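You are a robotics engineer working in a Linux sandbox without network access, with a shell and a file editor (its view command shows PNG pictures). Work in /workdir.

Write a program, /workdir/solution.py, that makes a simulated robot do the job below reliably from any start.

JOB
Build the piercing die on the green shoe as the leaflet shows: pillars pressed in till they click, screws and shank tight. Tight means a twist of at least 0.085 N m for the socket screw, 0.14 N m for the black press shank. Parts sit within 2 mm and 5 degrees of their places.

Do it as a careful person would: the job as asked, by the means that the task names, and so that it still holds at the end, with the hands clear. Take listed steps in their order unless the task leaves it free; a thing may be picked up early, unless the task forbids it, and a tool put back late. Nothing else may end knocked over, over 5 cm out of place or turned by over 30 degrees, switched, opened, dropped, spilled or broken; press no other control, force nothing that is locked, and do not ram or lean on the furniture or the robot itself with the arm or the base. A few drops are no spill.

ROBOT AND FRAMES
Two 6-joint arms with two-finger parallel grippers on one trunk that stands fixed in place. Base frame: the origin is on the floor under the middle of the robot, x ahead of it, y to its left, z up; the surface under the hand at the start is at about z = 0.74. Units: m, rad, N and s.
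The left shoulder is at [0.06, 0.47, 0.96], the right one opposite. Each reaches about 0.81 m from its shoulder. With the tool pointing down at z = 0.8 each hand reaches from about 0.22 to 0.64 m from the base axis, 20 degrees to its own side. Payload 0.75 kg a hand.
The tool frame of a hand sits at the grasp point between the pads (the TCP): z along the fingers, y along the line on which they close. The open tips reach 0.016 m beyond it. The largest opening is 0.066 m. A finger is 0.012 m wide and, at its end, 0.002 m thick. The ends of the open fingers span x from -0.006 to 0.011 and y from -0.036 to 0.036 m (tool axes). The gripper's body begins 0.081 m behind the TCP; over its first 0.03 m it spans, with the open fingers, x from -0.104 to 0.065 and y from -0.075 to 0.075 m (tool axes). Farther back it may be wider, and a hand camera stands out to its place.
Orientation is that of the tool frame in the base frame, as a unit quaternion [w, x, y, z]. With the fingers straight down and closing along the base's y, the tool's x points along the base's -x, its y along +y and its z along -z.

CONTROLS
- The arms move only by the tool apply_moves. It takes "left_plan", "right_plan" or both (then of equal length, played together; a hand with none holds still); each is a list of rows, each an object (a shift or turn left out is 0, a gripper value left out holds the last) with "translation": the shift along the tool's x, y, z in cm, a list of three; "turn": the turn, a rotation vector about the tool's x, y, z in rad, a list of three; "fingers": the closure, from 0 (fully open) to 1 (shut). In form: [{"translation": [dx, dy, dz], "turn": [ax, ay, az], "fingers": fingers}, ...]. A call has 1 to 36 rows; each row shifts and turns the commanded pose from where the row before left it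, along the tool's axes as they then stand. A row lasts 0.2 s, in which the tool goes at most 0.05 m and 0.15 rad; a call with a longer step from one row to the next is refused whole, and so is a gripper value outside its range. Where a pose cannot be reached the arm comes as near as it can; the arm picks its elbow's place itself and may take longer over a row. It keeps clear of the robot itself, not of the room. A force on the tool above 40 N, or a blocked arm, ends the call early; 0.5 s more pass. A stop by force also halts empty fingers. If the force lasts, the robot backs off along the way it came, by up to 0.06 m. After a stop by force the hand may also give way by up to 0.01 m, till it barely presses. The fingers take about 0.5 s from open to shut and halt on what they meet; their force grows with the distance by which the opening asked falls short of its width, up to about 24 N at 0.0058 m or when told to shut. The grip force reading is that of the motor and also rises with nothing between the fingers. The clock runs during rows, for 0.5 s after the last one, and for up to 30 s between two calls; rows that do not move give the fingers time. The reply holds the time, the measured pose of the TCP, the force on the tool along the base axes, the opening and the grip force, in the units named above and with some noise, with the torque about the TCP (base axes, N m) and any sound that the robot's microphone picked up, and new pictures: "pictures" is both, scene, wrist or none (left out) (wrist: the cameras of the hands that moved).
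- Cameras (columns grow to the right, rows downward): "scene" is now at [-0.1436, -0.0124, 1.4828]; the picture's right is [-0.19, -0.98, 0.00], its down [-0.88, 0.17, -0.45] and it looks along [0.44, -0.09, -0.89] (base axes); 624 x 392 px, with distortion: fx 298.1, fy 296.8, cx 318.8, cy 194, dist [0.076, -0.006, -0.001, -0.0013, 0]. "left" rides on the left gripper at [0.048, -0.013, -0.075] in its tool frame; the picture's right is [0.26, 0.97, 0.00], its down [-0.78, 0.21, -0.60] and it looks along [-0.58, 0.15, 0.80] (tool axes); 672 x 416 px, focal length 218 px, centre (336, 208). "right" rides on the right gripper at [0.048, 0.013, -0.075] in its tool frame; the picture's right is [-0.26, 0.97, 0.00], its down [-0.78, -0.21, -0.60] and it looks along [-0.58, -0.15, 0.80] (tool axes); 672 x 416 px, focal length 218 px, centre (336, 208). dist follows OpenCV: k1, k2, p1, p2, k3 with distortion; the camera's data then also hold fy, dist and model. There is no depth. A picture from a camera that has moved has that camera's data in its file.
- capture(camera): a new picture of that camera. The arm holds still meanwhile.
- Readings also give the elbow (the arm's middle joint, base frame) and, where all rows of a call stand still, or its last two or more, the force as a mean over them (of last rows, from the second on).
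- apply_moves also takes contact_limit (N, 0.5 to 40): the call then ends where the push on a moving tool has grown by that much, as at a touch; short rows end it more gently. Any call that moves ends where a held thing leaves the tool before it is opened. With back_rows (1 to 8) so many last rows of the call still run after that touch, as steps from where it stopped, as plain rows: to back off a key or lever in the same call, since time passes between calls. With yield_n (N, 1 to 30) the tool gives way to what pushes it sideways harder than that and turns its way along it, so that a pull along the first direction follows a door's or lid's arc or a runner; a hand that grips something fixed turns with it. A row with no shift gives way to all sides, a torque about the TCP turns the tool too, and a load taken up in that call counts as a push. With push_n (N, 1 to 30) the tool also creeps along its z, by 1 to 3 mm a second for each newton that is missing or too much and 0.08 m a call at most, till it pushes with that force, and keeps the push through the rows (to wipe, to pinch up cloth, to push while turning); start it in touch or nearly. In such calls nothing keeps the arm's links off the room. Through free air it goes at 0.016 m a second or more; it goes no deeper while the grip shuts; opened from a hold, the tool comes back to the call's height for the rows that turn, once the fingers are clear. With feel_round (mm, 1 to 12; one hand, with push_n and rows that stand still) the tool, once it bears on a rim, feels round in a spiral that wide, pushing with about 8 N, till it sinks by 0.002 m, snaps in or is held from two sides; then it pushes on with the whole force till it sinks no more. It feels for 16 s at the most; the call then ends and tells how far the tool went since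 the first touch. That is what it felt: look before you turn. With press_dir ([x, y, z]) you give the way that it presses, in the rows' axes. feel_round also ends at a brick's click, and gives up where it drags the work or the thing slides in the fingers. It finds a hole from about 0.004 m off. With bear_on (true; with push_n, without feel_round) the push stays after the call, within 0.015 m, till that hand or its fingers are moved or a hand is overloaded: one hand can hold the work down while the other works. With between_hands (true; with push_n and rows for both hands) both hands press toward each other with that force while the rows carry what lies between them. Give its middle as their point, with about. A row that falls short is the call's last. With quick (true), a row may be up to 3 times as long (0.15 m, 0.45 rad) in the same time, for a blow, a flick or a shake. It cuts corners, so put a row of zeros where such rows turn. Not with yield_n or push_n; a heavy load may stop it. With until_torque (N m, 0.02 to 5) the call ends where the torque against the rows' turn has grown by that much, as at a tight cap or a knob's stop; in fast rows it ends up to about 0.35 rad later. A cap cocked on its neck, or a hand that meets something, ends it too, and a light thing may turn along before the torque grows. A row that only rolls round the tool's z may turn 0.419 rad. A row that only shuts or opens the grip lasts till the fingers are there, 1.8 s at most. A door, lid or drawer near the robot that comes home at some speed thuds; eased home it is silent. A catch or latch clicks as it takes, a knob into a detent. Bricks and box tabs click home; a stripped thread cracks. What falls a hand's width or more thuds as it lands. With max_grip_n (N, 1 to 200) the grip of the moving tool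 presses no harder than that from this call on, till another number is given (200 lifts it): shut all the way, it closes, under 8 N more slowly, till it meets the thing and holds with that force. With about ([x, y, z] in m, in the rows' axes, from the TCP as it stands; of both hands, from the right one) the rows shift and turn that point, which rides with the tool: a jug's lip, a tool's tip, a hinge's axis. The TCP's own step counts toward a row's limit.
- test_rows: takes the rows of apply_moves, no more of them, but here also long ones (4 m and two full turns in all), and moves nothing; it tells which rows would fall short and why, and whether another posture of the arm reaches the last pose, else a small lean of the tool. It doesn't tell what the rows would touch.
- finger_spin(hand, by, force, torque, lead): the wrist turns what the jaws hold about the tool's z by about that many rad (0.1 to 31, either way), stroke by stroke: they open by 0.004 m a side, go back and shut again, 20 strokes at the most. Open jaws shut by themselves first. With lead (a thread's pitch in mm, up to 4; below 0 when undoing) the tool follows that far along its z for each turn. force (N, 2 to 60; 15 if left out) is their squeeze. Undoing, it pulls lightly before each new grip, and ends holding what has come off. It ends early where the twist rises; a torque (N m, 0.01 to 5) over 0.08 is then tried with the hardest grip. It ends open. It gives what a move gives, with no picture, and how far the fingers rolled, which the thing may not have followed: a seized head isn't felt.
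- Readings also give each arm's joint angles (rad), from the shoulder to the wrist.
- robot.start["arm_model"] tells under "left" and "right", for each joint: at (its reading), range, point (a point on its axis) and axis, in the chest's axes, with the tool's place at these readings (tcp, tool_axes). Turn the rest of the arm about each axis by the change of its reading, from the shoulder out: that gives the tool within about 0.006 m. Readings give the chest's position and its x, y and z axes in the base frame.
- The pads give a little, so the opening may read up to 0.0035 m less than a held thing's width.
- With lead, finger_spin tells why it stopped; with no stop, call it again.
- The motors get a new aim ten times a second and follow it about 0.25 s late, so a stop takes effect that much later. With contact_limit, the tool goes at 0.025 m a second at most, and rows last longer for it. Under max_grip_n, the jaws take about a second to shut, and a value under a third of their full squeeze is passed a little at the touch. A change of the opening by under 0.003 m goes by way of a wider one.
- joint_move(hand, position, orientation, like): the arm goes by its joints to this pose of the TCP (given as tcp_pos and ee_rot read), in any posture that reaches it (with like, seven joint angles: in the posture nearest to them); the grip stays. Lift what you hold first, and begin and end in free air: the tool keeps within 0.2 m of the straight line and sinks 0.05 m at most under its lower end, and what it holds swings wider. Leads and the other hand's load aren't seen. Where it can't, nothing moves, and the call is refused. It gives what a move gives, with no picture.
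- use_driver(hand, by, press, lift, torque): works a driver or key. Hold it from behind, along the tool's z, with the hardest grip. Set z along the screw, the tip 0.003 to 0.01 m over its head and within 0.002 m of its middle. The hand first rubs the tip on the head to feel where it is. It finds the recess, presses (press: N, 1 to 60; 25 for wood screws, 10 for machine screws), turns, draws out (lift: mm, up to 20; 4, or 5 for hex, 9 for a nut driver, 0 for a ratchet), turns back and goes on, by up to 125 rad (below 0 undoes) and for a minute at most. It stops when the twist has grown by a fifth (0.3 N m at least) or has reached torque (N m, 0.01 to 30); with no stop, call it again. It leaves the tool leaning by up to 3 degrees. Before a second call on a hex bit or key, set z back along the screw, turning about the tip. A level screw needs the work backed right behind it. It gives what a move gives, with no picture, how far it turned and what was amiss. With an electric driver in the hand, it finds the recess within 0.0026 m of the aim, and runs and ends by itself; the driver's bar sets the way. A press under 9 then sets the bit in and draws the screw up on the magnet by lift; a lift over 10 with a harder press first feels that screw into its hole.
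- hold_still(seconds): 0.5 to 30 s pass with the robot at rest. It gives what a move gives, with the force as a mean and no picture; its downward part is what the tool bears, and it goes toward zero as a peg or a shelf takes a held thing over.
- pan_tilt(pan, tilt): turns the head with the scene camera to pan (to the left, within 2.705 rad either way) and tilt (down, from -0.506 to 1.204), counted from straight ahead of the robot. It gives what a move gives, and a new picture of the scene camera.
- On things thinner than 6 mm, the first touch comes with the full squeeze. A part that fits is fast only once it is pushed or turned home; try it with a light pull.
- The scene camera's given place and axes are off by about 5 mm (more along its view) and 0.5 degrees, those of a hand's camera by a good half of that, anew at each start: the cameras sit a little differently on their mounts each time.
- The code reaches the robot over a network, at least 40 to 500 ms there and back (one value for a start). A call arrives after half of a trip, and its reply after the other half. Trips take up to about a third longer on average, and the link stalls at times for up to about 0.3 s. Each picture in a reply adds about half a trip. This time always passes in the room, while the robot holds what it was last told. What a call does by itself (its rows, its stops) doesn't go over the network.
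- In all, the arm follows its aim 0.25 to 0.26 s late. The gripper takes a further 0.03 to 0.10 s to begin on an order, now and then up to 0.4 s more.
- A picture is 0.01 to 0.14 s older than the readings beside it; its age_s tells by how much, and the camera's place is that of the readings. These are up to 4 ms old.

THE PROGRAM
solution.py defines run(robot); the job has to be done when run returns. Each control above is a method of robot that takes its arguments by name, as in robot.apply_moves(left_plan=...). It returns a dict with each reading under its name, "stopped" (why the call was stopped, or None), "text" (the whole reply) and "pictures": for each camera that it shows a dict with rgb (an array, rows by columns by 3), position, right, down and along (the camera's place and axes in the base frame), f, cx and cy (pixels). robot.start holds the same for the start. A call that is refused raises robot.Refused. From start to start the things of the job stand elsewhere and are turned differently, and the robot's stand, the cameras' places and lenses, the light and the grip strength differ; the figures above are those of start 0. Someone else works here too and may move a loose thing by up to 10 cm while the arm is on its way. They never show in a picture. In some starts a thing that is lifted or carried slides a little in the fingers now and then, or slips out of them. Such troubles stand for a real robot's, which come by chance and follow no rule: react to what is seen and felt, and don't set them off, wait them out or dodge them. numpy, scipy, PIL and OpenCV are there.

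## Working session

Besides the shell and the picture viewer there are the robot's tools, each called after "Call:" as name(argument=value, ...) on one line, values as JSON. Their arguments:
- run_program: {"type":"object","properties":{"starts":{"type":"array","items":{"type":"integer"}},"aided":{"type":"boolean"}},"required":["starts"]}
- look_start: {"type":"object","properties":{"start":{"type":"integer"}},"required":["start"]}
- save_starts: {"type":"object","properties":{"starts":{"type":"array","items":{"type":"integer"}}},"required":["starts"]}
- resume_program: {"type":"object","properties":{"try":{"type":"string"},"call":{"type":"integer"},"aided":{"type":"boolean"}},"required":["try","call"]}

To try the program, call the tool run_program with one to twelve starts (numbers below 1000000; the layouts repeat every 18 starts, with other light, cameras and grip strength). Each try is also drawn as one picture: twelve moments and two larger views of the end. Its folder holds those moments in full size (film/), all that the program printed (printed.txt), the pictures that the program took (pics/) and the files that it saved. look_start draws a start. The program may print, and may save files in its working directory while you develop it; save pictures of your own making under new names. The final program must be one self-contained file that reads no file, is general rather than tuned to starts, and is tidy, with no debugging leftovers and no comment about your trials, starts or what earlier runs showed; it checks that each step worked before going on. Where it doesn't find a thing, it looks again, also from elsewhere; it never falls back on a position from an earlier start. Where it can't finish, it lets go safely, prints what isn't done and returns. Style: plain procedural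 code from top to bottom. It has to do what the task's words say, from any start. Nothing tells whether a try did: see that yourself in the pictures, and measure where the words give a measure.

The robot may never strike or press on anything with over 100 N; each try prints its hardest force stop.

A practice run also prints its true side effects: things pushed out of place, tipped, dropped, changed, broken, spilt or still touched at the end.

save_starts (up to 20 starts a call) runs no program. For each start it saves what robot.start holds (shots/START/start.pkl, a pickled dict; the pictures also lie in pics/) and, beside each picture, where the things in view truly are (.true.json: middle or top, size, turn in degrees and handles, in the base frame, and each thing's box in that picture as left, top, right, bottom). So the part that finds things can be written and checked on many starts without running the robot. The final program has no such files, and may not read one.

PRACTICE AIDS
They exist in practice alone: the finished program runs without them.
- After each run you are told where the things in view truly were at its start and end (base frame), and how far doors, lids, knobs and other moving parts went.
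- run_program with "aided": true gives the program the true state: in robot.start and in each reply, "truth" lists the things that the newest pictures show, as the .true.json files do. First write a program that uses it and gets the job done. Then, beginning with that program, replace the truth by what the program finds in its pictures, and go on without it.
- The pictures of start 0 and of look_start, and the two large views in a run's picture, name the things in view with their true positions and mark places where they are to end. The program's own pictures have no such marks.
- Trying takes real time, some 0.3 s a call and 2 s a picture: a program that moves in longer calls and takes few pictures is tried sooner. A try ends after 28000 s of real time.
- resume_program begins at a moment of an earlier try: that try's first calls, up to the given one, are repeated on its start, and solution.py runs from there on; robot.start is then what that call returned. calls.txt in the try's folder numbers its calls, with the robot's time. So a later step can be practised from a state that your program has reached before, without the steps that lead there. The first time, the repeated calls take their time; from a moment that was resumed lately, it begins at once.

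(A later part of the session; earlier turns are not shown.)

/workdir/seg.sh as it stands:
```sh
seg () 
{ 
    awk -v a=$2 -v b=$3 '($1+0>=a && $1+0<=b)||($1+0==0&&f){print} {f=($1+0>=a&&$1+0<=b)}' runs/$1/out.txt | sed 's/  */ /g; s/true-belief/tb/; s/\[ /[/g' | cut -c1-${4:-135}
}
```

Call:
run_program(starts=[177,178,179,171,157,173,181,182,183,184,185,186], aided=true)

```text
start 177: the program ran to its end; ended at 1664 s after 706 calls; force stops 0; side effects: none; picture: runs/049_start177/film.png
truly, at the start (base frame, m): bright die plate middle [0.33, 0.194, 0.765], turned -83.0 degrees; black stripper plate middle [0.429, 0.206, 0.765], turned -83.0 degrees; red die spring middle [0.283, -0.171, 0.763], turned -148.0 degrees; red die spring middle [0.578, -0.087, 0.763], turned -169.0 degrees; piercing punch middle [0.537, 0.255, 0.777], turned -105.0 degrees; piercing punch middle [0.528, 0.221, 0.777], turned -105.0 degrees; piercing punch middle [0.519, 0.186, 0.777], turned -105.0 degrees; piercing punch middle [0.51, 0.151, 0.777], turned -105.0 degrees; grey punch plate middle [0.291, -0.357, 0.765], turned -71.0 degrees; blue pressure plate middle [0.376, -0.328, 0.765], turned -71.0 degrees; guide pillar middle [0.563, 0.352, 0.819], turned -105.0 degrees; socket screw middle [0.24, -0.01, 0.757], turned -103.0 degrees; guide pillar middle [0.549, 0.299, 0.819], turned -105.0 degrees; socket screw middle [0.6, -0.166, 0.757], turned 79.0 degrees; black press shank middle [0.556, -0.43, 0.765], turned -47.0 degrees; green die shoe middle [0.449, -0.05, 0.762], turned -90.0 degrees
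truly, at the end (base frame, m): bright die plate middle [0.428, -0.032, 0.767], turned 90.0 degrees; black stripper plate middle [0.428, -0.031, 0.778], turned -90.0 degrees; red die spring middle [0.428, -0.114, 0.789], turned -147.0 degrees; red die spring middle [0.427, 0.051, 0.789], turned -127.0 degrees; piercing punch middle [0.427, 0.017, 0.805], turned -163.0 degrees; piercing punch middle [0.428, -0.015, 0.805], turned -135.0 degrees; piercing punch middle [0.428, -0.048, 0.805], turned -133.0 degrees; grey punch plate middle [0.428, -0.032, 0.817], turned -90.0 degrees; blue pressure plate middle [0.428, -0.031, 0.837], turned -90.0 degrees; guide pillar middle [0.428, -0.115, 0.8], turned -95.0 degrees; socket screw middle [0.407, -0.089, 0.772], turned -87.0 degrees; guide pillar middle [0.428, 0.051, 0.8], turned -136.0 degrees; black press shank middle [0.428, -0.031, 0.858], turned -157.0 degrees; orange hex key middle [0.516, -0.425, 0.809], turned -94.0 degrees; plate rest middle [0.333, -0.342, 0.75], turned -71.0 degrees; drilled block middle [0.522, -0.347, 0.771], turned -94.0 degrees

start 178: the program ran to its end; ended at 1737 s after 811 calls; force stops 0; side effects: none; picture: runs/049_start178/film.png
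truly, at the start (base frame, m): bright die plate middle [0.383, 0.251, 0.765], turned -112.0 degrees; black stripper plate middle [0.476, 0.213, 0.765], turned -112.0 degrees; red die spring middle [0.652, -0.018, 0.763], turned -121.0 degrees; red die spring middle [0.429, 0.013, 0.763], turned 99.0 degrees; piercing punch middle [0.6, 0.312, 0.777], turned -102.0 degrees; piercing punch middle [0.592, 0.277, 0.777], turned -102.0 degrees; piercing punch middle [0.585, 0.242, 0.777], turned -102.0 degrees; piercing punch middle [0.577, 0.207, 0.777], turned -102.0 degrees; grey punch plate middle [0.429, -0.264, 0.765], turned -99.0 degrees; blue pressure plate middle [0.517, -0.279, 0.765], turned -99.0 degrees; guide pillar middle [0.622, 0.41, 0.819], turned -102.0 degrees; socket screw middle [0.345, -0.133, 0.757], turned -105.0 degrees; guide pillar middle [0.61, 0.356, 0.819], turned -102.0 degrees; socket screw middle [0.381, -0.01, 0.757], turned -138.0 degrees; black press shank middle [0.323, -0.191, 0.765], turned -125.0 degrees; plate rest middle [0.43, 0.232, 0.75], turned -112.0 degrees
truly, at the end (base frame, m): bright die plate middle [0.525, 0.008, 0.767], turned -90.0 degrees; black stripper plate middle [0.525, 0.008, 0.778], turned -90.0 degrees; red die spring middle [0.524, -0.074, 0.789], turned -8.0 degrees; red die spring middle [0.525, 0.091, 0.789], turned 171.0 degrees; piercing punch middle [0.525, 0.024, 0.805], turned -138.0 degrees; piercing punch middle [0.525, 0.057, 0.805], turned -152.0 degrees; piercing punch middle [0.524, -0.008, 0.805], turned -138.0 degrees; piercing punch middle [0.524, -0.041, 0.805], turned -140.0 degrees; grey punch plate middle [0.524, 0.008, 0.817], turned -90.0 degrees; blue pressure plate middle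 [0.524, 0.008, 0.837], turned -90.0 degrees; guide pillar middle [0.525, 0.091, 0.8], turned -149.0 degrees; socket screw middle [0.504, -0.049, 0.772], turned -124.0 degrees; guide pillar middle [0.524, -0.075, 0.8], turned 176.0 degrees; socket screw middle [0.546, 0.065, 0.772], turned -149.0 degrees; black press shank middle [0.524, 0.008, 0.858], turned -166.0 degrees; plate rest middle [0.473, -0.271, 0.75], turned -99.0 degrees

start 179: the program ran to its end; ended at 1521 s after 722 calls; force stops 0; side effects: none; picture: runs/049_start179/film.png
truly, at the start (base frame, m): bright die plate middle [0.28, 0.141, 0.765], turned -68.0 degrees; black stripper plate middle [0.372, 0.179, 0.765], turned -68.0 degrees; red die spring middle [0.233, -0.309, 0.763], turned -171.0 degrees; red die spring middle [0.542, 0.034, 0.763], turned -15.0 degrees; piercing punch middle [0.503, 0.199, 0.777], turned -104.0 degrees; piercing punch middle [0.494, 0.164, 0.777], turned -104.0 degrees; grey punch plate middle [0.322, -0.285, 0.765], turned -93.0 degrees; blue pressure plate middle [0.412, -0.29, 0.765], turned -93.0 degrees; guide pillar middle [0.527, 0.296, 0.819], turned -104.0 degrees; socket screw middle [0.61, -0.087, 0.757], turned 164.0 degrees; guide pillar middle [0.514, 0.243, 0.819], turned -104.0 degrees; socket screw middle [0.252, -0.185, 0.757], turned 62.0 degrees; black press shank middle [0.562, -0.257, 0.765], turned -136.0 degrees; plate rest middle [0.326, 0.16, 0.75], turned -68.0 degrees; drilled block middle [0.503, 0.199, 0.76], turned -104.0 degrees; green die shoe middle [0.449, -0.05, 0.762], turned -90.0 degrees
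truly, at the end (base frame, m): bright die plate middle [0.428, -0.044, 0.767], turned 91.0 degrees; black stripper plate middle [0.428, -0.044, 0.778], turned 91.0 degrees; red die spring middle [0.426, 0.039, 0.789], turned 12.0 degrees; red die spring middle [0.429, -0.126, 0.789], turned -79.0 degrees; piercing punch middle [0.426, 0.005, 0.805], turned -165.0 degrees; piercing punch middle [0.427, -0.027, 0.805], turned -136.0 degrees; piercing punch middle [0.428, -0.06, 0.805], turned -136.0 degrees; piercing punch middle [0.428, -0.093, 0.805], turned -141.0 degrees; grey punch plate middle [0.427, -0.044, 0.817], turned -89.0 degrees; blue pressure plate middle [0.428, -0.044, 0.837], turned -89.0 degrees; guide pillar middle [0.426, 0.039, 0.8], turned -134.0 degrees; socket screw middle [0.408, -0.101, 0.772], turned -144.0 degrees; guide pillar middle [0.429, -0.127, 0.8], turned 153.0 degrees; black press shank middle [0.428, -0.044, 0.858], turned -100.0 degrees; orange hex key middle [0.499, -0.384, 0.809], turned -95.0 degrees; plate rest middle [0.367, -0.287, 0.75], turned -93.0 degrees

start 171: the program ran to its end; ended at 1741 s after 811 calls; force stops 0; side effects: none; picture: runs/049_start171/film.png
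truly, at the start (base frame, m): bright die plate middle [0.338, 0.198, 0.765], turned -67.0 degrees; black stripper plate middle [0.43, 0.238, 0.765], turned -67.0 degrees; red die spring middle [0.351, -0.049, 0.763], turned -158.0 degrees; red die spring middle [0.609, -0.055, 0.763], turned 70.0 degrees; piercing punch middle [0.579, 0.248, 0.777], turned -107.0 degrees; piercing punch middle [0.568, 0.213, 0.777], turned -107.0 degrees; piercing punch middle [0.558, 0.179, 0.777], turned -107.0 degrees; piercing punch middle [0.547, 0.145, 0.777], turned -107.0 degrees; grey punch plate middle [0.329, -0.282, 0.765], turned -87.0 degrees; blue pressure plate middle [0.419, -0.278, 0.765], turned -87.0 degrees; guide pillar middle [0.609, 0.343, 0.819], turned -107.0 degrees; socket screw middle [0.41, -0.025, 0.757], turned -109.0 degrees; guide pillar middle [0.592, 0.291, 0.819], turned -107.0 degrees; socket screw middle [0.352, -0.16, 0.757], turned -103.0 degrees; black press shank middle [0.521, -0.188, 0.765], turned 173.0 degrees; plate rest middle [0.384, 0.218, 0.75], turned -67.0 degrees
truly, at the end (base frame, m): bright die plate middle [0.477, 0.004, 0.767], turned -90.0 degrees; black stripper plate middle [0.477, 0.004, 0.778], turned -90.0 degrees; red die spring middle [0.476, 0.086, 0.789], turned -59.0 degrees; red die spring middle [0.477, -0.079, 0.789], turned 12.0 degrees; piercing punch middle [0.476, 0.021, 0.805], turned -141.0 degrees; piercing punch middle [0.476, 0.053, 0.805], turned -168.0 degrees; grey punch plate middle [0.476, 0.004, 0.817], turned 90.0 degrees; blue pressure plate middle [0.477, 0.004, 0.837], turned -90.0 degrees; guide pillar middle [0.477, -0.079, 0.8], turned -121.0 degrees; socket screw middle [0.456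, -0.053, 0.772], turned -16.0 degrees; guide pillar middle [0.477, 0.087, 0.8], turned -145.0 degrees; black press shank middle [0.477, 0.004, 0.858], turned -159.0 degrees; plate rest middle [0.374, -0.28, 0.75], turned -87.0 degrees; plate rest middle [0.384, 0.218, 0.75], turned -67.0 degrees; orange hex key middle [0.588, -0.342, 0.809], turned -90.0 degrees

start 157: the program ran to its end; ended at 1521 s after 718 calls; force stops 0; side effects: none; picture: runs/049_start157/film.png
truly, at the start (base frame, m): bright die plate middle [0.282, 0.258, 0.765], turned -74.0 degrees; black stripper plate middle [0.378, 0.286, 0.765], turned -74.0 degrees; red die spring middle [0.331, 0.059, 0.763], turned 58.0 degrees; red die spring middle [0.567, 0.109, 0.763], turned -107.0 degrees; piercing punch middle [0.507, 0.276, 0.777], turned -89.0 degrees; piercing punch middle [0.507, 0.24, 0.777], turned -89.0 degrees; piercing punch middle [0.508, 0.204, 0.777], turned -89.0 degrees; piercing punch middle [0.508, 0.168, 0.777], turned -89.0 degrees; grey punch plate middle [0.293, -0.219, 0.765], turned -98.0 degrees; blue pressure plate middle [0.383, -0.231, 0.765], turned -98.0 degrees; guide pillar middle [0.505, 0.376, 0.819], turned -89.0 degrees; socket screw middle [0.585, -0.14, 0.757], turned 116.0 degrees; guide pillar middle [0.506, 0.321, 0.819], turned -89.0 degrees; socket screw middle [0.663, -0.224, 0.757], turned 156.0 degrees; black press shank middle [0.554, 0.033, 0.765], turned 66.0 degrees; drilled block middle [0.507, 0.276, 0.76], turned -89.0 degrees
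truly, at the end (base frame, m): bright die plate middle [0.428, 0.001, 0.767], turned 87.0 degrees; black stripper plate middle [0.428, 0.0, 0.778], turned -93.0 degrees; red die spring middle [0.432, 0.083, 0.789], turned 71.0 degrees; red die spring middle [0.424, -0.082, 0.789], turned -165.0 degrees; piercing punch middle [0.431, 0.05, 0.805], turned -136.0 degrees; piercing punch middle [0.429, 0.017, 0.805], turned -118.0 degrees; piercing punch middle [0.427, -0.016, 0.805], turned -109.0 degrees; grey punch plate middle [0.428, 0.0, 0.817], turned 87.0 degrees; blue pressure plate middle [0.428, 0.0, 0.837], turned -93.0 degrees; guide pillar middle [0.424, -0.083, 0.8], turned -96.0 degrees; socket screw middle [0.452, 0.056, 0.772], turned 124.0 degrees; guide pillar middle [0.432, 0.083, 0.8], turned -119.0 degrees; socket screw middle [0.404, -0.055, 0.772], turned 115.0 degrees; black press shank middle [0.428, 0.0, 0.858], turned 20.0 degrees; orange hex key middle [0.514, -0.34, 0.809], turned -90.0 degrees; plate rest middle [0.33, 0.272, 0.75], turned -74.0 degrees

start 173: the program ran to its end; ended at 1651 s after 682 calls; force stops 0; side effects: none; picture: runs/049_start173/film.png
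truly, at the start (base frame, m): bright die plate middle [0.309, 0.183, 0.765], turned -71.0 degrees; black stripper plate middle [0.404, 0.216, 0.765], turned -71.0 degrees; red die spring middle [0.544, -0.05, 0.763], turned -177.0 degrees; red die spring middle [0.59, -0.105, 0.763], turned 155.0 degrees; piercing punch middle [0.518, 0.222, 0.777], turned -84.0 degrees; piercing punch middle [0.521, 0.187, 0.777], turned -84.0 degrees; piercing punch middle [0.525, 0.151, 0.777], turned -84.0 degrees; piercing punch middle [0.528, 0.115, 0.777], turned -84.0 degrees; grey punch plate middle [0.278, -0.342, 0.765], turned -88.0 degrees; blue pressure plate middle [0.368, -0.34, 0.765], turned -88.0 degrees; guide pillar middle [0.508, 0.322, 0.819], turned -84.0 degrees; socket screw middle [0.45, -0.422, 0.757], turned -32.0 degrees; guide pillar middle [0.513, 0.267, 0.819], turned -84.0 degrees; socket screw middle [0.537, -0.123, 0.757], turned -104.0 degrees; black press shank middle [0.223, -0.294, 0.765], turned 59.0 degrees; plate rest middle [0.356, 0.2, 0.75], turned -71.0 degrees
truly, at the end (base frame, m): bright die plate middle [0.427, -0.032, 0.767], turned 90.0 degrees; black stripper plate middle [0.427, -0.032, 0.778], turned 90.0 degrees; red die spring middle [0.428, 0.051, 0.789], turned -145.0 degrees; red die spring middle [0.426, -0.115, 0.789], turned 96.0 degrees; piercing punch middle [0.427, 0.016, 0.805], turned -146.0 degrees; piercing punch middle [0.427, -0.016, 0.805], turned -110.0 degrees; piercing punch middle [0.427, -0.048, 0.805], turned -110.0 degrees; piercing punch middle [0.426, -0.081, 0.805], turned -114.0 degrees; grey punch plate middle [0.427, -0.032, 0.817], turned -90.0 degrees; blue pressure plate middle [0.427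, -0.032, 0.837], turned -90.0 degrees; guide pillar middle [0.428, 0.051, 0.8], turned -122.0 degrees; socket screw middle [0.406, -0.089, 0.772], turned -48.0 degrees; guide pillar middle [0.427, -0.115, 0.8], turned 172.0 degrees; socket screw middle [0.449, 0.025, 0.772], turned -135.0 degrees; black press shank middle [0.427, -0.032, 0.858], turned 24.0 degrees; orange hex key middle [0.477, -0.357, 0.809], turned -119.0 degrees

start 181: the program ran to its end; ended at 1845 s after 826 calls; force stops 0; side effects: none; picture: runs/049_start181/film.png
truly, at the start (base frame, m): bright die plate middle [0.311, 0.238, 0.765], turned -71.0 degrees; black stripper plate middle [0.406, 0.271, 0.765], turned -71.0 degrees; red die spring middle [0.612, 0.039, 0.763], turned 58.0 degrees; red die spring middle [0.318, 0.11, 0.763], turned 152.0 degrees; piercing punch middle [0.569, 0.271, 0.777], turned -75.0 degrees; grey punch plate middle [0.316, -0.304, 0.765], turned -78.0 degrees; blue pressure plate middle [0.404, -0.285, 0.765], turned -78.0 degrees; guide pillar middle [0.543, 0.367, 0.819], turned -75.0 degrees; socket screw middle [0.328, -0.07, 0.757], turned -177.0 degrees; guide pillar middle [0.557, 0.314, 0.819], turned -75.0 degrees; socket screw middle [0.47, 0.152, 0.757], turned 99.0 degrees; black press shank middle [0.298, -0.16, 0.765], turned -83.0 degrees; plate rest middle [0.358, 0.254, 0.75], turned -71.0 degrees; drilled block middle [0.569, 0.271, 0.76], turned -75.0 degrees; green die shoe middle [0.499, 0.0, 0.762], turned -90.0 degrees; plate rest middle [0.36, -0.295, 0.75], turned -78.0 degrees
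truly, at the end (base frame, m): bright die plate middle [0.476, 0.005, 0.767], turned 83.0 degrees; black stripper plate middle [0.476, 0.006, 0.778], turned -96.0 degrees; red die spring middle [0.467, -0.076, 0.789], turned 78.0 degrees; red die spring middle [0.485, 0.088, 0.789], turned 142.0 degrees; piercing punch middle [0.478, 0.022, 0.805], turned -109.0 degrees; piercing punch middle [0.474, -0.011, 0.805], turned -111.0 degrees; piercing punch middle [0.481, 0.054, 0.805], turned -5.0 degrees; grey punch plate middle [0.476, 0.006, 0.817], turned 84.0 degrees; blue pressure plate middle [0.477, 0.006, 0.837], turned -97.0 degrees; guide pillar middle [0.467, -0.077, 0.8], turned -97.0 degrees; guide pillar middle [0.486, 0.088, 0.8], turned -110.0 degrees; socket screw middle [0.504, 0.06, 0.772], turned 53.0 degrees; black press shank middle [0.477, 0.006, 0.858], turned -140.0 degrees; plate rest middle [0.36, -0.295, 0.75], turned -78.0 degrees; plate rest middle [0.358, 0.254, 0.75], turned -71.0 degrees; orange hex key middle [0.603, -0.315, 0.809], turned -76.0 degrees

start 182: the program ran to its end; ended at 1610 s after 768 calls; force stops 0; side effects: none; picture: runs/049_start182/film.png
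truly, at the start (base frame, m): bright die plate middle [0.316, 0.238, 0.765], turned -78.0 degrees; black stripper plate middle [0.414, 0.258, 0.765], turned -78.0 degrees; red die spring middle [0.34, 0.131, 0.763], turned 145.0 degrees; red die spring middle [0.378, 0.023, 0.763], turned 149.0 degrees; piercing punch middle [0.554, 0.324, 0.777], turned -103.0 degrees; piercing punch middle [0.546, 0.289, 0.777], turned -103.0 degrees; piercing punch middle [0.537, 0.254, 0.777], turned -103.0 degrees; piercing punch middle [0.529, 0.219, 0.777], turned -103.0 degrees; grey punch plate middle [0.374, -0.187, 0.765], turned -103.0 degrees; blue pressure plate middle [0.462, -0.207, 0.765], turned -103.0 degrees; guide pillar middle [0.576, 0.422, 0.819], turned -103.0 degrees; socket screw middle [0.28, -0.13, 0.757], turned 117.0 degrees; guide pillar middle [0.564, 0.368, 0.819], turned -103.0 degrees; socket screw middle [0.421, 0.075, 0.757], turned -31.0 degrees; black press shank middle [0.609, -0.308, 0.765], turned 8.0 degrees; plate rest middle [0.365, 0.248, 0.75], turned -78.0 degrees
truly, at the end (base frame, m): bright die plate middle [0.48, 0.045, 0.767], turned -96.0 degrees; black stripper plate middle [0.48, 0.045, 0.778], turned -96.0 degrees; red die spring middle [0.47, -0.037, 0.789], turned -86.0 degrees; red die spring middle [0.489, 0.127, 0.789], turned 144.0 degrees; piercing punch middle [0.478, 0.028, 0.805], turned -144.0 degrees; piercing punch middle [0.481, 0.061, 0.805], turned -141.0 degrees; piercing punch middle [0.485, 0.093, 0.805], turned -157.0 degrees; grey punch plate middle [0.479, 0.044, 0.817], turned 84.0 degrees; blue pressure plate middle [0.479, 0.045, 0.837], turned -96.0 degrees; guide pillar middle [0.489,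 0.127, 0.8], turned -154.0 degrees; guide pillar middle [0.47, -0.038, 0.8], turned 172.0 degrees; socket screw middle [0.507, 0.099, 0.772], turned -123.0 degrees; black press shank middle [0.479, 0.045, 0.858], turned 33.0 degrees; plate rest middle [0.365, 0.248, 0.75], turned -78.0 degrees; orange hex key middle [0.564, -0.29, 0.809], turned -90.0 degrees; plate rest middle [0.418, -0.197, 0.75], turned -103.0 degrees

start 183: the program ran to its end; ended at 1590 s after 736 calls; force stops 0; side effects: none; picture: runs/049_start183/film.png
truly, at the start (base frame, m): bright die plate middle [0.276, 0.278, 0.765], turned -80.0 degrees; black stripper plate middle [0.374, 0.296, 0.765], turned -80.0 degrees; red die spring middle [0.34, 0.143, 0.763], turned 127.0 degrees; red die spring middle [0.253, 0.06, 0.763], turned -180.0 degrees; piercing punch middle [0.544, 0.321, 0.777], turned -100.0 degrees; piercing punch middle [0.537, 0.286, 0.777], turned -100.0 degrees; piercing punch middle [0.531, 0.251, 0.777], turned -100.0 degrees; piercing punch middle [0.524, 0.215, 0.777], turned -100.0 degrees; grey punch plate middle [0.29, -0.242, 0.765], turned -95.0 degrees; blue pressure plate middle [0.38, -0.25, 0.765], turned -95.0 degrees; guide pillar middle [0.561, 0.42, 0.819], turned -100.0 degrees; socket screw middle [0.525, -0.016, 0.757], turned -34.0 degrees; guide pillar middle [0.552, 0.366, 0.819], turned -100.0 degrees; black press shank middle [0.463, -0.24, 0.765], turned 149.0 degrees; plate rest middle [0.325, 0.287, 0.75], turned -80.0 degrees; drilled block middle [0.544, 0.321, 0.76], turned -100.0 degrees
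truly, at the end (base frame, m): bright die plate middle [0.43, 0.042, 0.767], turned -93.0 degrees; black stripper plate middle [0.43, 0.042, 0.778], turned -93.0 degrees; red die spring middle [0.435, 0.125, 0.789], turned 124.0 degrees; red die spring middle [0.426, -0.04, 0.789], turned 39.0 degrees; piercing punch middle [0.433, 0.091, 0.805], turned -160.0 degrees; piercing punch middle [0.431, 0.059, 0.805], turned -126.0 degrees; grey punch plate middle [0.43, 0.042, 0.817], turned 87.0 degrees; blue pressure plate middle [0.43, 0.042, 0.837], turned 87.0 degrees; guide pillar middle [0.435, 0.125, 0.8], turned -150.0 degrees; socket screw middle [0.406, -0.014, 0.772], turned -79.0 degrees; guide pillar middle [0.426, -0.041, 0.8], turned 171.0 degrees; black press shank middle [0.43, 0.042, 0.858], turned -138.0 degrees; plate rest middle [0.325, 0.287, 0.75], turned -80.0 degrees; orange hex key middle [0.526, -0.307, 0.809], turned -93.0 degrees; plate rest middle [0.335, -0.246, 0.75], turned -95.0 degrees; drilled block middle [0.544, 0.321, 0.76], turned -100.0 degrees

start 184: the program ran to its end; ended at 1443 s after 729 calls; force stops 0; side effects: none; picture: runs/049_start184/film.png
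truly, at the start (base frame, m): bright die plate middle [0.38, 0.147, 0.765], turned -75.0 degrees; black stripper plate middle [0.476, 0.173, 0.765], turned -75.0 degrees; red die spring middle [0.378, -0.079, 0.763], turned -77.0 degrees; red die spring middle [0.39, -0.245, 0.763], turned -40.0 degrees; piercing punch middle [0.602, 0.167, 0.777], turned -90.0 degrees; piercing punch middle [0.602, 0.131, 0.777], turned -90.0 degrees; piercing punch middle [0.602, 0.095, 0.777], turned -90.0 degrees; piercing punch middle [0.602, 0.059, 0.777], turned -90.0 degrees; grey punch plate middle [0.35, -0.383, 0.765], turned -92.0 degrees; blue pressure plate middle [0.44, -0.386, 0.765], turned -92.0 degrees; guide pillar middle [0.601, 0.267, 0.819], turned -90.0 degrees; socket screw middle [0.319, -0.254, 0.757], turned 70.0 degrees; guide pillar middle [0.601, 0.212, 0.819], turned -90.0 degrees; socket screw middle [0.505, -0.324, 0.757], turned 81.0 degrees; black press shank middle [0.514, -0.432, 0.765], turned -96.0 degrees; plate rest middle [0.428, 0.16, 0.75], turned -75.0 degrees
truly, at the end (base frame, m): bright die plate middle [0.48, -0.071, 0.767], turned 91.0 degrees; black stripper plate middle [0.479, -0.071, 0.778], turned -89.0 degrees; red die spring middle [0.481, -0.153, 0.789], turned -83.0 degrees; red die spring middle [0.477, 0.012, 0.789], turned -66.0 degrees; piercing punch middle [0.48, -0.119, 0.805], turned -122.0 degrees; piercing punch middle [0.479, -0.087, 0.805], turned -122.0 degrees; piercing punch middle [0.479, -0.054, 0.805], turned -123.0 degrees; piercing punch middle [0.478, -0.022, 0.805], turned -25.0 degrees; grey punch plate middle [0.479, -0.071, 0.817], turned -89.0 degrees; blue pressure plate middle [0.479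, -0.071, 0.837], turned -89.0 degrees; guide pillar middle [0.478, 0.012, 0.8], turned -133.0 degrees; socket screw middle [0.46, -0.128, 0.772], turned 48.0 degrees; guide pillar middle [0.481, -0.154, 0.8], turned 175.0 degrees; black press shank middle [0.479, -0.071, 0.858], turned -44.0 degrees; plate rest middle [0.395, -0.384, 0.75], turned -92.0 degrees; orange hex key middle [0.564, -0.44, 0.809], turned -90.0 degrees

start 185: the program ran to its end; ended at 2829 s after 1057 calls; force stops 0; side effects: none; picture: runs/049_start185/film.png
truly, at the start (base frame, m): bright die plate middle [0.368, 0.226, 0.765], turned -117.0 degrees; black stripper plate middle [0.457, 0.181, 0.765], turned -117.0 degrees; red die spring middle [0.317, -0.245, 0.763], turned 165.0 degrees; red die spring middle [0.402, -0.109, 0.763], turned -48.0 degrees; piercing punch middle [0.605, 0.261, 0.777], turned -62.0 degrees; piercing punch middle [0.622, 0.229, 0.777], turned -62.0 degrees; piercing punch middle [0.639, 0.197, 0.777], turned -62.0 degrees; piercing punch middle [0.656, 0.165, 0.777], turned -62.0 degrees; grey punch plate middle [0.404, -0.266, 0.765], turned -103.0 degrees; blue pressure plate middle [0.491, -0.287, 0.765], turned -103.0 degrees; guide pillar middle [0.559, 0.349, 0.819], turned -62.0 degrees; socket screw middle [0.557, -0.392, 0.757], turned 22.0 degrees; guide pillar middle [0.584, 0.301, 0.819], turned -62.0 degrees; socket screw middle [0.684, -0.156, 0.757], turned 168.0 degrees; black press shank middle [0.701, -0.324, 0.765], turned -41.0 degrees; green die shoe middle [0.549, -0.05, 0.762], turned -90.0 degrees
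truly, at the end (base frame, m): bright die plate middle [0.535, -0.033, 0.767], turned 89.0 degrees; black stripper plate middle [0.535, -0.033, 0.778], turned -91.0 degrees; red die spring middle [0.534, -0.116, 0.789], turned -179.0 degrees; red die spring middle [0.536, 0.049, 0.789], turned 0.0 degrees; piercing punch middle [0.535, -0.082, 0.805], turned -102.0 degrees; piercing punch middle [0.535, -0.05, 0.805], turned -101.0 degrees; piercing punch middle [0.535, -0.017, 0.805], turned -88.0 degrees; piercing punch middle [0.719, 0.163, 0.745], turned -46.0 degrees; grey punch plate middle [0.535, -0.033, 0.817], turned -90.0 degrees; blue pressure plate middle [0.491, -0.287, 0.765], turned -103.0 degrees; guide pillar middle [0.536, 0.049, 0.8], turned -109.0 degrees; guide pillar middle [0.534, -0.117, 0.8], turned -175.0 degrees; socket screw middle [0.514, -0.09, 0.772], turned 75.0 degrees; black press shank middle [0.701, -0.324, 0.765], turned -41.0 degrees; plate rest middle [0.447, -0.276, 0.75], turned -103.0 degrees; orange hex key middle [0.614, -0.39, 0.809], turned -90.0 degrees

start 186: the program ran to its end; ended at 1543 s after 734 calls; force stops 0; side effects: none; picture: runs/049_start186/film.png
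truly, at the start (base frame, m): bright die plate middle [0.26, 0.158, 0.765], turned -68.0 degrees; black stripper plate middle [0.353, 0.195, 0.765], turned -68.0 degrees; red die spring middle [0.445, 0.101, 0.763], turned -57.0 degrees; red die spring middle [0.331, 0.052, 0.763], turned -162.0 degrees; piercing punch middle [0.513, 0.266, 0.777], turned -75.0 degrees; piercing punch middle [0.522, 0.231, 0.777], turned -75.0 degrees; piercing punch middle [0.531, 0.196, 0.777], turned -75.0 degrees; piercing punch middle [0.54, 0.161, 0.777], turned -75.0 degrees; grey punch plate middle [0.322, -0.304, 0.765], turned -82.0 degrees; blue pressure plate middle [0.412, -0.291, 0.765], turned -82.0 degrees; guide pillar middle [0.488, 0.362, 0.819], turned -75.0 degrees; socket screw middle [0.488, 0.114, 0.757], turned 93.0 degrees; guide pillar middle [0.501, 0.309, 0.819], turned -75.0 degrees; socket screw middle [0.479, -0.202, 0.757], turned -79.0 degrees; black press shank middle [0.221, -0.28, 0.765], turned 11.0 degrees; plate rest middle [0.307, 0.176, 0.75], turned -68.0 degrees
truly, at the end (base frame, m): bright die plate middle [0.425, -0.037, 0.767], turned 88.0 degrees; black stripper plate middle [0.425, -0.037, 0.778], turned 88.0 degrees; red die spring middle [0.428, 0.045, 0.789], turned -68.0 degrees; red die spring middle [0.421, -0.12, 0.789], turned -177.0 degrees; piercing punch middle [0.426, 0.012, 0.805], turned -139.0 degrees; piercing punch middle [0.425, -0.021, 0.805], turned -106.0 degrees; piercing punch middle [0.424, -0.054, 0.805], turned -105.0 degrees; piercing punch middle [0.422, -0.086, 0.805], turned -126.0 degrees; grey punch plate middle [0.425, -0.037, 0.817], turned -92.0 degrees; blue pressure plate middle [0.425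, -0.037, 0.837], turned -92.0 degrees; guide pillar middle [0.428, 0.046, 0.8], turned -114.0 degrees; socket screw middle [0.448, 0.019, 0.772], turned 18.0 degrees; guide pillar middle [0.422, -0.12, 0.8], turned 172.0 degrees; socket screw middle [0.402, -0.093, 0.772], turned -60.0 degrees; black press shank middle [0.425, -0.037, 0.858], turned -22.0 degrees; orange hex key middle [0.506, -0.409, 0.809], turned -88.0 degrees
```

```bash
cd /workdir && cat ev.sh && bash ev.sh 049_start{177,178,179,171,157,173,181,182,183,184,185,186} 2>&1 | cut -c1-200 | head -150
```

```text
for s in "$@"; do echo == $s; grep -E "DROP|found|not seen|no hand|did not|no longer|not go|lost|STATE end|Stopped|Not done|too far|not come|not get|is not seen|blocked|Error|built|too long|pop" runs/$s/out.txt | sed 's/true-belief/tb/' | cut -c1-135 | uniq; done
== 049_start177
 682 1586  == STATE end
The die is built.
== 049_start178
 784 1652  == STATE end
The die is built.
== 049_start179
 698 1451  == STATE end
The die is built.
== 049_start171
 347  778     # apply_moves None ['heard: pop']
pillar 2 did not come between the fingers
 402  937    found pillar 2 [592. 294. 819.] tilt 0 tb [ 0.2 -2.7  0.5] z[0.763, 0.874] tilt 0 yaw -107.0
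 423  983    # apply_moves None ['heard: pop']
 437 1011     # apply_moves None ['heard: pop']
 451 1036    # apply_moves None ['heard: pop']
 786 1666  == STATE end
The die is built.
== 049_start157
 693 1448  == STATE end
The die is built.
== 049_start173
 658 1569  == STATE end
The die is built.
== 049_start181
spring 2 did not come between the fingers
 486 1104    found spring 2 [610.  39. 763.] tilt 1 tb [2.4 0.2 0.1] z[0.74, 0.786] tilt 0 yaw 58.0
 800 1764  == STATE end
The die is built.
== 049_start182
 741 1531  == STATE end
The die is built.
== 049_start183
 622 1336    found blue plate [ 395. -246.  764.] tilt 1 tb [-10.9   0.3   0.5] z[0.76, 0.77] tilt 0 yaw -96.0
 712 1519  == STATE end
The die is built.
== 049_start184
 705 1368  == STATE end
The die is built.
== 049_start185
 152  440    found stripper [471. 175. 765.] tilt 1 tb [-5.9  5.  -0. ] z[0.76, 0.77] tilt 0 yaw -119.0
spring 1 is no longer where it was
 515 1147    found spring 1 [ 453. -555.  763.] tilt 180 tb [ 2.9  5.  -0.2] z[0.74, 0.786] tilt 0 yaw -96.0
punch 4 did not come between the fingers
 760 1693    found punch 4 [666. 155. 777.] tilt 2 tb [-6.8  7.7  0.4] z[0.749, 0.805] tilt 6 yaw -52.0
 802 1832    found punch 4 [726. 157. 747.] tilt 85 tb [-7.2  5.7 -1.7] z[0.735, 0.755] tilt 85 yaw -46.0
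no hand can get at punch 4
 830 1946    found punch 4 [728. 159. 746.] tilt 85 tb [-9.2  4.  -1.3] z[0.735, 0.755] tilt 85 yaw -46.0
no hand can get at punch 4
 885 2150    found punch 4 [727. 159. 744.] tilt 85 tb [-7.7  4.2  1.1] z[0.735, 0.755] tilt 85 yaw -46.0
no hand can get at punch 4
 915 2279    found punch 4 [729. 159. 746.] tilt 85 tb [-10.1   3.8  -1.4] z[0.735, 0.755] tilt 85 yaw -46.0
no hand can get at punch 4
 943 2394    found punch 4 [728. 158. 746.] tilt 85 tb [-9.1  4.7 -1. ] z[0.735, 0.755] tilt 85 yaw -46.0
no hand can get at punch 4
1002 2622    found punch 4 [728. 160. 746.] tilt 85 tb [-9.2  3.2 -0.8] z[0.735, 0.755] tilt 85 yaw -46.0
no hand can get at punch 4
1032 2751    found punch 4 [727. 158. 746.] tilt 85 tb [-8.2  4.7 -1.4] z[0.735, 0.755] tilt 85 yaw -46.0
no hand can get at punch 4
Stopped: punch 4 could not be put in its place. Not done: punch, blue plate, shank.
1032 2751  == STATE end
== 049_start186
spring 1 is no longer where it was
  64  257     found spring 1 [258.  12. 763.] tilt 0 tb [ 7.8 -2.8 -0.2] z[0.74, 0.786] tilt 0 yaw -161.0
 710 1473  == STATE end
The die is built.
```

```bash
cd /workdir && . seg.sh; seg 049_start185 655 805 190 | head -120
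```

```text
 655 1422 fit punch 2 s0.82 n42 [0.5 -0.1 0.1 0. 0. 0. ] tb [-6.2 7.8 0. ] z[0.75, 0.804] tilt 0 yaw -62.0
 657 1426 draw_out left [628.2 221.2 750.1]
 658 1428 = move [-269. 266.3 34.2] tilt 0.5 F[8. -3. -6.] tz0.00 o11.7
 659 1430 = move [-269.5 265. 55.1] tilt 0.2 F[0. 0. -8.] tz-0.05 o11.7
 660 1430 held punch 2 0.84 [0.1 0.5 0.2 0.3 0.1 -0. ] tb [-5.2 6.8 0.6] z[0.796, 0.85] tilt 0 yaw -61.0
 660 1430 set_down left [16.5 0. 38.5] True
 663 1437 held punch 2 0.94 [-0. -0.1 -0. -0.1 0. -0. ] tb [-1.4 2.9 -0.6] z[0.84, 0.894] tilt 1 yaw -98.0
 663 1437 fit die s0.80 n368 [-0.3 0. -0.1] tb [-2.5 3.7 11. ] z
 663 1437 feed left [354. -56.2 778.5] 43.5
 665 1440 = trim [16.5 0.4 84.8] tilt 0.2 F[1. -1. 3.] tz-0.04 o11.7
 666 1441 = dip 5.8 [16.4 -0.1 78.9] tilt 0.1 F[-6. 9. 0.] tz0.01 o11.7
 667 1442 = dip 4.0 [15.6 -0.7 77.7] tilt 0.3 F[-2. 3. 3.] tz0.02 o11.7
 668 1445 = stir 1.5 2.5 [15.1 0.4 74.7] tilt 0.5 F[5. -7. 4.] tz-0.01 o11.7
 669 1446 = move [16.1 0.7 68. ] tilt 0.2 F[1. -4. 4.] tz-0.05 o11.7
 670 1448 = move [16.8 0.3 61.8] tilt 0.4 F[2. -2. 5.] tz0.05 o11.7
 671 1449 = move [18. 0.9 57. ] tilt 0.6 F[-3. 5. 4.] tz0.05 o11.7
 672 1450 = move [17. 0.4 51.9] tilt 0.4 F[0. -0. 4.] tz0.01 o11.7
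 673 1452 = move [16.8 0.5 45.4] tilt 0.4 F[1. -2. 5.] tz-0.06 o11.7
 674 1453 = move [17.6 0.8 42.8] tilt 0.4 F[-15. 22. 4.] tz0.03 o11.7
 675 1457 = stir 2.0 2.5 [17.4 0.8 40.7] tilt 0.3 F[1. -2. 5.] tz-0.05 o11.7
 676 1458 = move [17.2 0.5 39.1] tilt 0.3 F[2. -4. 10.] tz0.00 o11.7
 676 1458 = feed 0.6
 679 1463 side_view left [0.4 -0.1 0.8]
 682 1469 fit die s0.80 n848 [0.4 -0.1 0. ] tb [-2.9 3.9 11. ] z
 682 1469 fit punch 2 s0.90 n37 [0. -0.1 0.8 0.1 0. 0. ] tb [-2.4 3.5 -1.2] z[0.778, 0.832] tilt 1 yaw -96.0
 682 1469 = off_seat 1.3
 682 1469 == STATE step 11 punch
 682 1469 bring punch 3 [-16.5 0. 38. ] 0.5 None
 682 1469 pick_up punch 3 left c3.3 lean 20
 685 1479 fit punch 3 s0.85 n42 [0.6 0.3 0. -0. -0. -0. ] tb [-5.7 7.4 0.1] z[0.75, 0.804] tilt 0 yaw -62.0
 689 1486 = settle 2.1
 690 1487 draw_out left [644.7 189.6 750. ]
 691 1488 = move [-238.9 281.9 31.4] tilt 0.2 F[3. -2. -7.] tz0.04 o11.7
 692 1490 = move [-238.5 281.7 51.5] tilt 0.3 F[1. -1. -8.] tz0.02 o11.7
 693 1491 held punch 3 0.81 [-0. -0.3 0.5 0.3 0.2 0. ] tb [-5.5 7.4 0.4] z[0.796, 0.85] tilt 1 yaw -60.0
 693 1491 set_down left [-16.5 0. 38.5] True
 696 1498 held punch 3 0.91 [-0.1 -0. -0.1 -0. 0.2 0. ] tb [-2.9 2.6 -0.1] z[0.844, 0.898] tilt 0 yaw -93.0
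 696 1498 fit die s0.78 n505 [-0.2 0.1 0.2] tb [-2.7 3.7 11. ] z
 696 1498 feed left [355.2 -23.3 778.5] 43.5
 698 1500 = trim [-15.6 0.1 85. ] tilt 0.2 F[-7. 12. -0.] tz0.01 o11.7
 699 1501 = dip 6.0 [-16.4 -1.1 77.8] tilt 0.5 F[-1. 0. 4.] tz0.00 o11.7
 700 1503 = dip 4.0 [-16.8 -1.5 73.9] tilt 0.6 F[1. -3. 5.] tz-0.05 o11.7
 701 1504 = move [-15.9 -0.6 65.7] tilt 0.2 F[0. -2. 5.] tz-0.02 o11.7
 702 1505 = move [-16.6 -0.3 56.5] tilt 0.2 F[1. -3. 4.] tz0.03 o11.7
 703 1506 = move [-16.3 -0.3 48.5] tilt 0.3 F[1. -2. 6.] tz-0.06 o11.7
 704 1508 = move [-16.2 -0.3 41.7] tilt 0.0 F[2. -2. 4.] tz0.07 o11.7
 705 1509 = move [-16.1 -0.2 38.7] tilt 0.1 F[-1. 3. 8.] tz-0.01 o11.7
 705 1509 = feed 0.2
 708 1514 side_view left [0.4 -0. 0.8]
 711 1520 fit die s0.83 n746 [0.1 -0.3 -0.2] tb [-2.8 4. 11. ] z
 711 1520 fit punch 3 s0.80 n41 [-0.1 -0.2 0.2 0.3 0.2 0. ] tb [-2.2 3.9 -0.6] z[0.778, 0.832] tilt 0 yaw -93.0
 711 1520 = off_seat 0.7
 711 1520 == STATE step 12 punch
 711 1520 bring punch 4 [-49.5 0. 38. ] 0.5 None
 711 1520 pick_up punch 4 left c5.3 lean 35
 714 1530 fit punch 4 s0.81 n46 [0.2 0.4 0. 0. -0. 0. ] tb [-4.6 7.4 0.1] z[0.75, 0.804] tilt 0 yaw -62.0
 717 1535 = holds NO 0.2
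punch 4 did not come between the fingers
 720 1541 look_for punch 4 0
 720 1541 survey 0
 751 1660 close_views [0.7 0.2 0.8]
 760 1693 = close_views [665. 156. 778.] 3 views
 760 1693 = likeliest punch 4 [np.float64(0.78), np.float64(0.18)]
 760 1693 found punch 4 [666. 155. 777.] tilt 2 tb [-6.8 7.7 0.4] z[0.749, 0.805] tilt 6 yaw -52.0
 760 1693 pick_up punch 4 left c5.7 lean 35
 763 1701 fit punch 4 s0.84 n46 [0.3 -0.4 0.1 -0. -0. 0. ] tb [-7. 8.1 0.3] z[0.749, 0.805] tilt 6 yaw -52.0
 767 1708 draw_out left [665.2 155.3 749.8]
 768 1710 = move [-206.8 302.8 32.9] tilt 2.0 F[4. -2. -7.] tz0.01 o11.7
punch 4 slipped out of the fingers
 769 1711 look_for punch 4 0
 769 1711 survey 0
 770 1712 # apply_moves stopped in row 2 (left hand): the held thing left the tool; the commanded pose is now the measured one []
 802 1832 = likeliest punch 4 [np.float64(0.74), np.float64(0.64), np.float64(0.59), np.float64(0.38)]
 802 1832 found punch 4 [726. 157. 747.] tilt 85 tb [-7.2 5.7 -1.7] z[0.735, 0.755] tilt 85 yaw -46.0
 802 1832 drag_out punch 4
no hand can get at punch 4
 802 1832 look_for punch 4 0
 802 1832 survey 0
```

```bash
cd /workdir && . seg.sh; seg 049_start171 325 470 170 | head -90
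```

```text
 327 727 = trim [84.4 0.5 28.7] tilt 0.5 F[-3. 6. 0.] tz0.01 o15.0
 328 728 = dip 9.7 [82.3 -0.8 22.5] tilt 0.2 F[-8. 14. 2.] tz-0.01 o15.0
 329 733 = stir 2.0 2.5 [80.5 -1. 19.1] tilt 0.7 F[-1. 3. 3.] tz0.01 o15.0
 330 734 = dip 4.0 [80.2 -1.5 17.3] tilt 0.8 F[-5. 8. 2.] tz0.00 o15.0
 331 735 = dip 4.0 [80.3 -1.6 17. ] tilt 0.7 F[-1. 2. 3.] tz0.02 o15.0
 332 741 = stir 3.0 2.5 [77.9 -2.9 12.4] tilt 1.3 F[-4. 6. 2.] tz-0.03 o15.0
 333 742 = move [79.5 -2.1 9.9] tilt 0.7 F[1. -2. 6.] tz0.03 o15.0
 334 749 = stir 4.0 7.0 [79.6 -2.5 7. ] tilt 0.8 F[2. -6. 4.] tz-0.03 o15.0
 335 750 = move [79.5 -2.4 7. ] tilt 1.0 F[-3. 6. 3.] tz-0.05 o15.0
 336 758 # apply_moves None ['heard: snap']
 337 759 = stir 5.0 8.5 [81.2 -0.5 5.7] tilt 0.9 F[-3. 6. 7.] tz-0.04 o15.0
 338 760 = move [80.6 -1.3 5.9] tilt 0.6 F[13. -26. -13.] tz-0.09 o15.0
 338 760 = feed 0.4
 338 760 press_home left
 339 761 = dip 8.0 [81.2 -1.5 5.9] tilt 0.6 F[0. -2. 8.] tz-0.01 o15.0
 340 763 = dip 12.0 [81.3 -1.5 5.8] tilt 0.6 F[-7. 15. 8.] tz-0.03 o15.0
 341 764 = dip 16.0 [81.3 -1.5 5.8] tilt 0.6 F[-3. 3. 14.] tz-0.06 o15.0
 342 767 = stir 2.0 12.0 [81.3 -1.4 5.6] tilt 0.7 F[-5. 11. 7.] tz0.07 o15.0
 343 768 = dip 20.0 [81.3 -1.4 5.6] tilt 0.8 F[-5. 11. 16.] tz-0.03 o15.0
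 344 772 = stir 2.0 12.0 [81.2 -1. 5.1] tilt 0.8 F[-1. 2. 8.] tz0.07 o15.0
 345 773 = dip 20.0 [81.4 -1. 5. ] tilt 0.8 F[2. -5. 17.] tz-0.02 o15.0
 346 776 = stir 2.0 12.0 [81.3 -1.1 4.8] tilt 0.8 F[-5. 10. 10.] tz-0.06 o15.0
 346 776 = press_home False
 346 776 draw_out left [348.8 -79.7 745.5]
 347 778 # apply_moves None ['heard: pop']
 347 778 = move [80.8 -0.9 29.6] tilt 0.9 F[-0. 0. -8.] tz-0.03 o15.0
 348 779 = move [80.5 -1.6 39.2] tilt 0.9 F[-0. -0. -8.] tz-0.03 o15.0
 351 784 held pillar 1 0.69 0.69 0.69 [0.1 -1.7 0.8 -0.8 -1. -0. ] tb [-2.2 -1. -0.8] z[0.784, 0.895] tilt 2 yaw -121.0
 351 784 fit die s0.82 n251 [-0.8 0.7 -0.4] tb [-1.2 -0.9 11. ] z
 351 784 feed left [348.2 -80.2 745.5] 16.5
 354 787 = trim [83.4 0. 20. ] tilt 0.1 F[-9. 21. 1.] tz-0.05 o15.0
 355 788 = dip 3.0 [83.8 -0.4 17.7] tilt 0.1 F[-2. 5. 2.] tz0.03 o15.0
 356 789 = dip 4.0 [83.6 -0.6 14.6] tilt 0.3 F[-5. 11. 1.] tz0.00 o15.0
 357 791 = move [84. -0.3 6.8] tilt 0.2 F[-3. 6. 6.] tz0.00 o15.0
 358 792 # apply_moves None ['heard: snap']
 358 792 = move [83.4 -0.3 5.8] tilt 0.2 F[0. -3. 5.] tz0.00 o15.0
 358 792 = feed 0.3
 362 798 fit die s0.82 n295 [0.1 -0. -0.1] tb [-1.3 -0.9 11. ] z
 362 798 fit pillar 1 s0.67 n127 [-0.1 -0.1 0.3 -0.3 -0. 0. ] tb [-1.6 -0.9 -0.8] z[0.745, 0.855] tilt 0 yaw -121.0
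 362 798 = off_seat 0.0
 362 798 = off_seat 0.0
 362 798 == STATE step 5 pillar
 362 798 bring pillar 2 [-83. 0. 5.5] 0.0 None
 362 798 pick_up pillar 2 left c0.1 lean 10
 365 806 fit pillar 2 s0.71 n132 [0.9 -0. -0. -0. -0. -0. ] tb [0.2 -3. 0.5] z[0.763, 0.874] tilt 0 yaw -107.0
 365 806 = settle 1.6
 369 813 = settle 4.0
 369 813 = holds NO 32.1
pillar 2 did not come between the fingers
 372 818 look_for pillar 2 0
 372 818 survey 0
 402 937 = likeliest pillar 2 [np.float64(0.73), np.float64(0.37)]
 402 937 found pillar 2 [592. 294. 819.] tilt 0 tb [0.2 -2.7 0.5] z[0.763, 0.874] tilt 0 yaw -107.0
 402 937 pick_up pillar 2 left c0.1 lean 10
 405 950 fit pillar 2 s0.69 n136 [-0. 0.4 -0.1 0.1 -0.1 -0. ] tb [0.3 -3. 0.5] z[0.763, 0.874] tilt 0 yaw -107.0
 405 950 = settle 2.0
 408 955 draw_out left [591.4 293.9 763.5]
 409 957 = move [-289.3 245.3 51.2] tilt 0.2 F[3. -1. -8.] tz0.03 o15.3
 410 958 held pillar 2 0.70 0.70 0.70 [0.4 0.3 -0.1 -0. -0.3 -0. ] tb [1.5 -4.1 0.5] z[0.791, 0.902] tilt 0 yaw -107.0
 410 958 set_down left [-83. 0. 5.5] True
 413 964 held pillar 2 0.72 0.73 0.73 [-0.2 0.1 0.6 0. -0.2 0. ] tb [-1. -1.2 -1.6] z[0.781, 0.892] tilt 0 yaw -142.0
 413 964 fit die s0.79 n360 [0.2 0.3 -0.1] tb [-1.7 -1.3 11. ] z
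 413 964 feed left [347.8 87.3 745.5] 16.5
 416 968 = trim [-83.3 -0.3 23.5] tilt 0.2 F[-3. 3. 1.] tz0.03 o15.3
 417 969 = dip 4.5 [-83.6 -0.3 22.3] tilt 0.1 F[-4. 3. 4.] tz-0.05 o15.3
 418 974 = stir 2.0 2.5 [-87.1 -2.9 16.9] tilt 1.1 F[-5. 6. 1.] tz0.01 o15.3
 419 975 = move [-86.6 -2.6 9.4] tilt 1.0 F[-2. -0. 8.] tz0.04 o15.3
 420 976 = move [-86. -2.1 8.5] tilt 0.8 F[-2. 2. 8.] tz-0.07 o15.3
 421 981 # apply_moves None ['heard: snap']
 421 981 = stir 2.0 4.0 [-84.4 -1.6 6.1] tilt 0.7 F[4. -6. 0.] tz0.11 o15.3
 422 982 = move [-84.3 -1.4 6. ] tilt 0.7 F[4. -7. 6.] tz0.00 o15.3
 422 982 = feed 0.5
 423 983 # apply_moves None ['heard: pop']
 426 988 fit die s0.79 n368 [0. -0.1 0. ] tb [-1.8 -1.2 11. ] z
 426 988 fit pillar 2 s0.79 n134 [-0.2 -0.2 1.3 -0.1 -0.4 0. ] tb [-1.4 -0.4 -0.8] z[0.746, 0.856] tilt 0 yaw -143.0
 426 988 side_view left [0.3 0.1 0.9]
 429 995 fit die s0.82 n620 [-0.2 -0.1 0.2] tb [-1.6 -1.1 11. ] z
 429 995 fit pillar 2 s0.70 n140 [-0.3 0.3 0.7 -0.2 0.1 0. ] tb [-1.3 -0.4 -0.2] z[0.746, 0.856] tilt 0 yaw -143.0
 429 995 pick_up pillar 2 left c0.0 lean 0
 432 1003 fit pillar 2 s0.81 n133 [-0.3 0.3 0.1 -0. 0. 0. ] tb [-1.1 -0.7 -0.3] z[0.746, 0.856] tilt 0 yaw -143.0
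 436 1010 # apply_moves None ['heard: snap']
 436 1010 draw_out left [346.9 87.7 746.3]
 437 1011 # apply_moves None ['heard: pop']
 437 1011 = move [-83.4 -0.3 32.6] tilt 0.3 F[-1. 0. -9.] tz0.00 o15.1
 438 1012 held pillar 2 0.70 0.70 0.70 [0.3 -0.7 -0.3 -0.1 -0.8 -0. ] tb [-0.3 -1.4 -0.7] z[0.771, 0.882] tilt 0 yaw -143.0
 438 1012 set_down left [-83. 0. 5.5] True
 441 1017 held pillar 2 0.72 0.72 0.72 [0.1 0. 0. 0. -0. 0. ] tb [-0.5 -1. -1.4] z[0.782, 0.893] tilt 0 yaw -143.0
 441 1017 fit die s0.75 n284 [-0.2 0. -0.2] tb [-1.4 -1.1 11. ] z
 441 1017 feed left [347.5 87.1 745.5] 16.5
 444 1020 = trim [-83.6 -0.4 23.5] tilt 0.1 F[-2. 4. 1.] tz-0.02 o15.1
```

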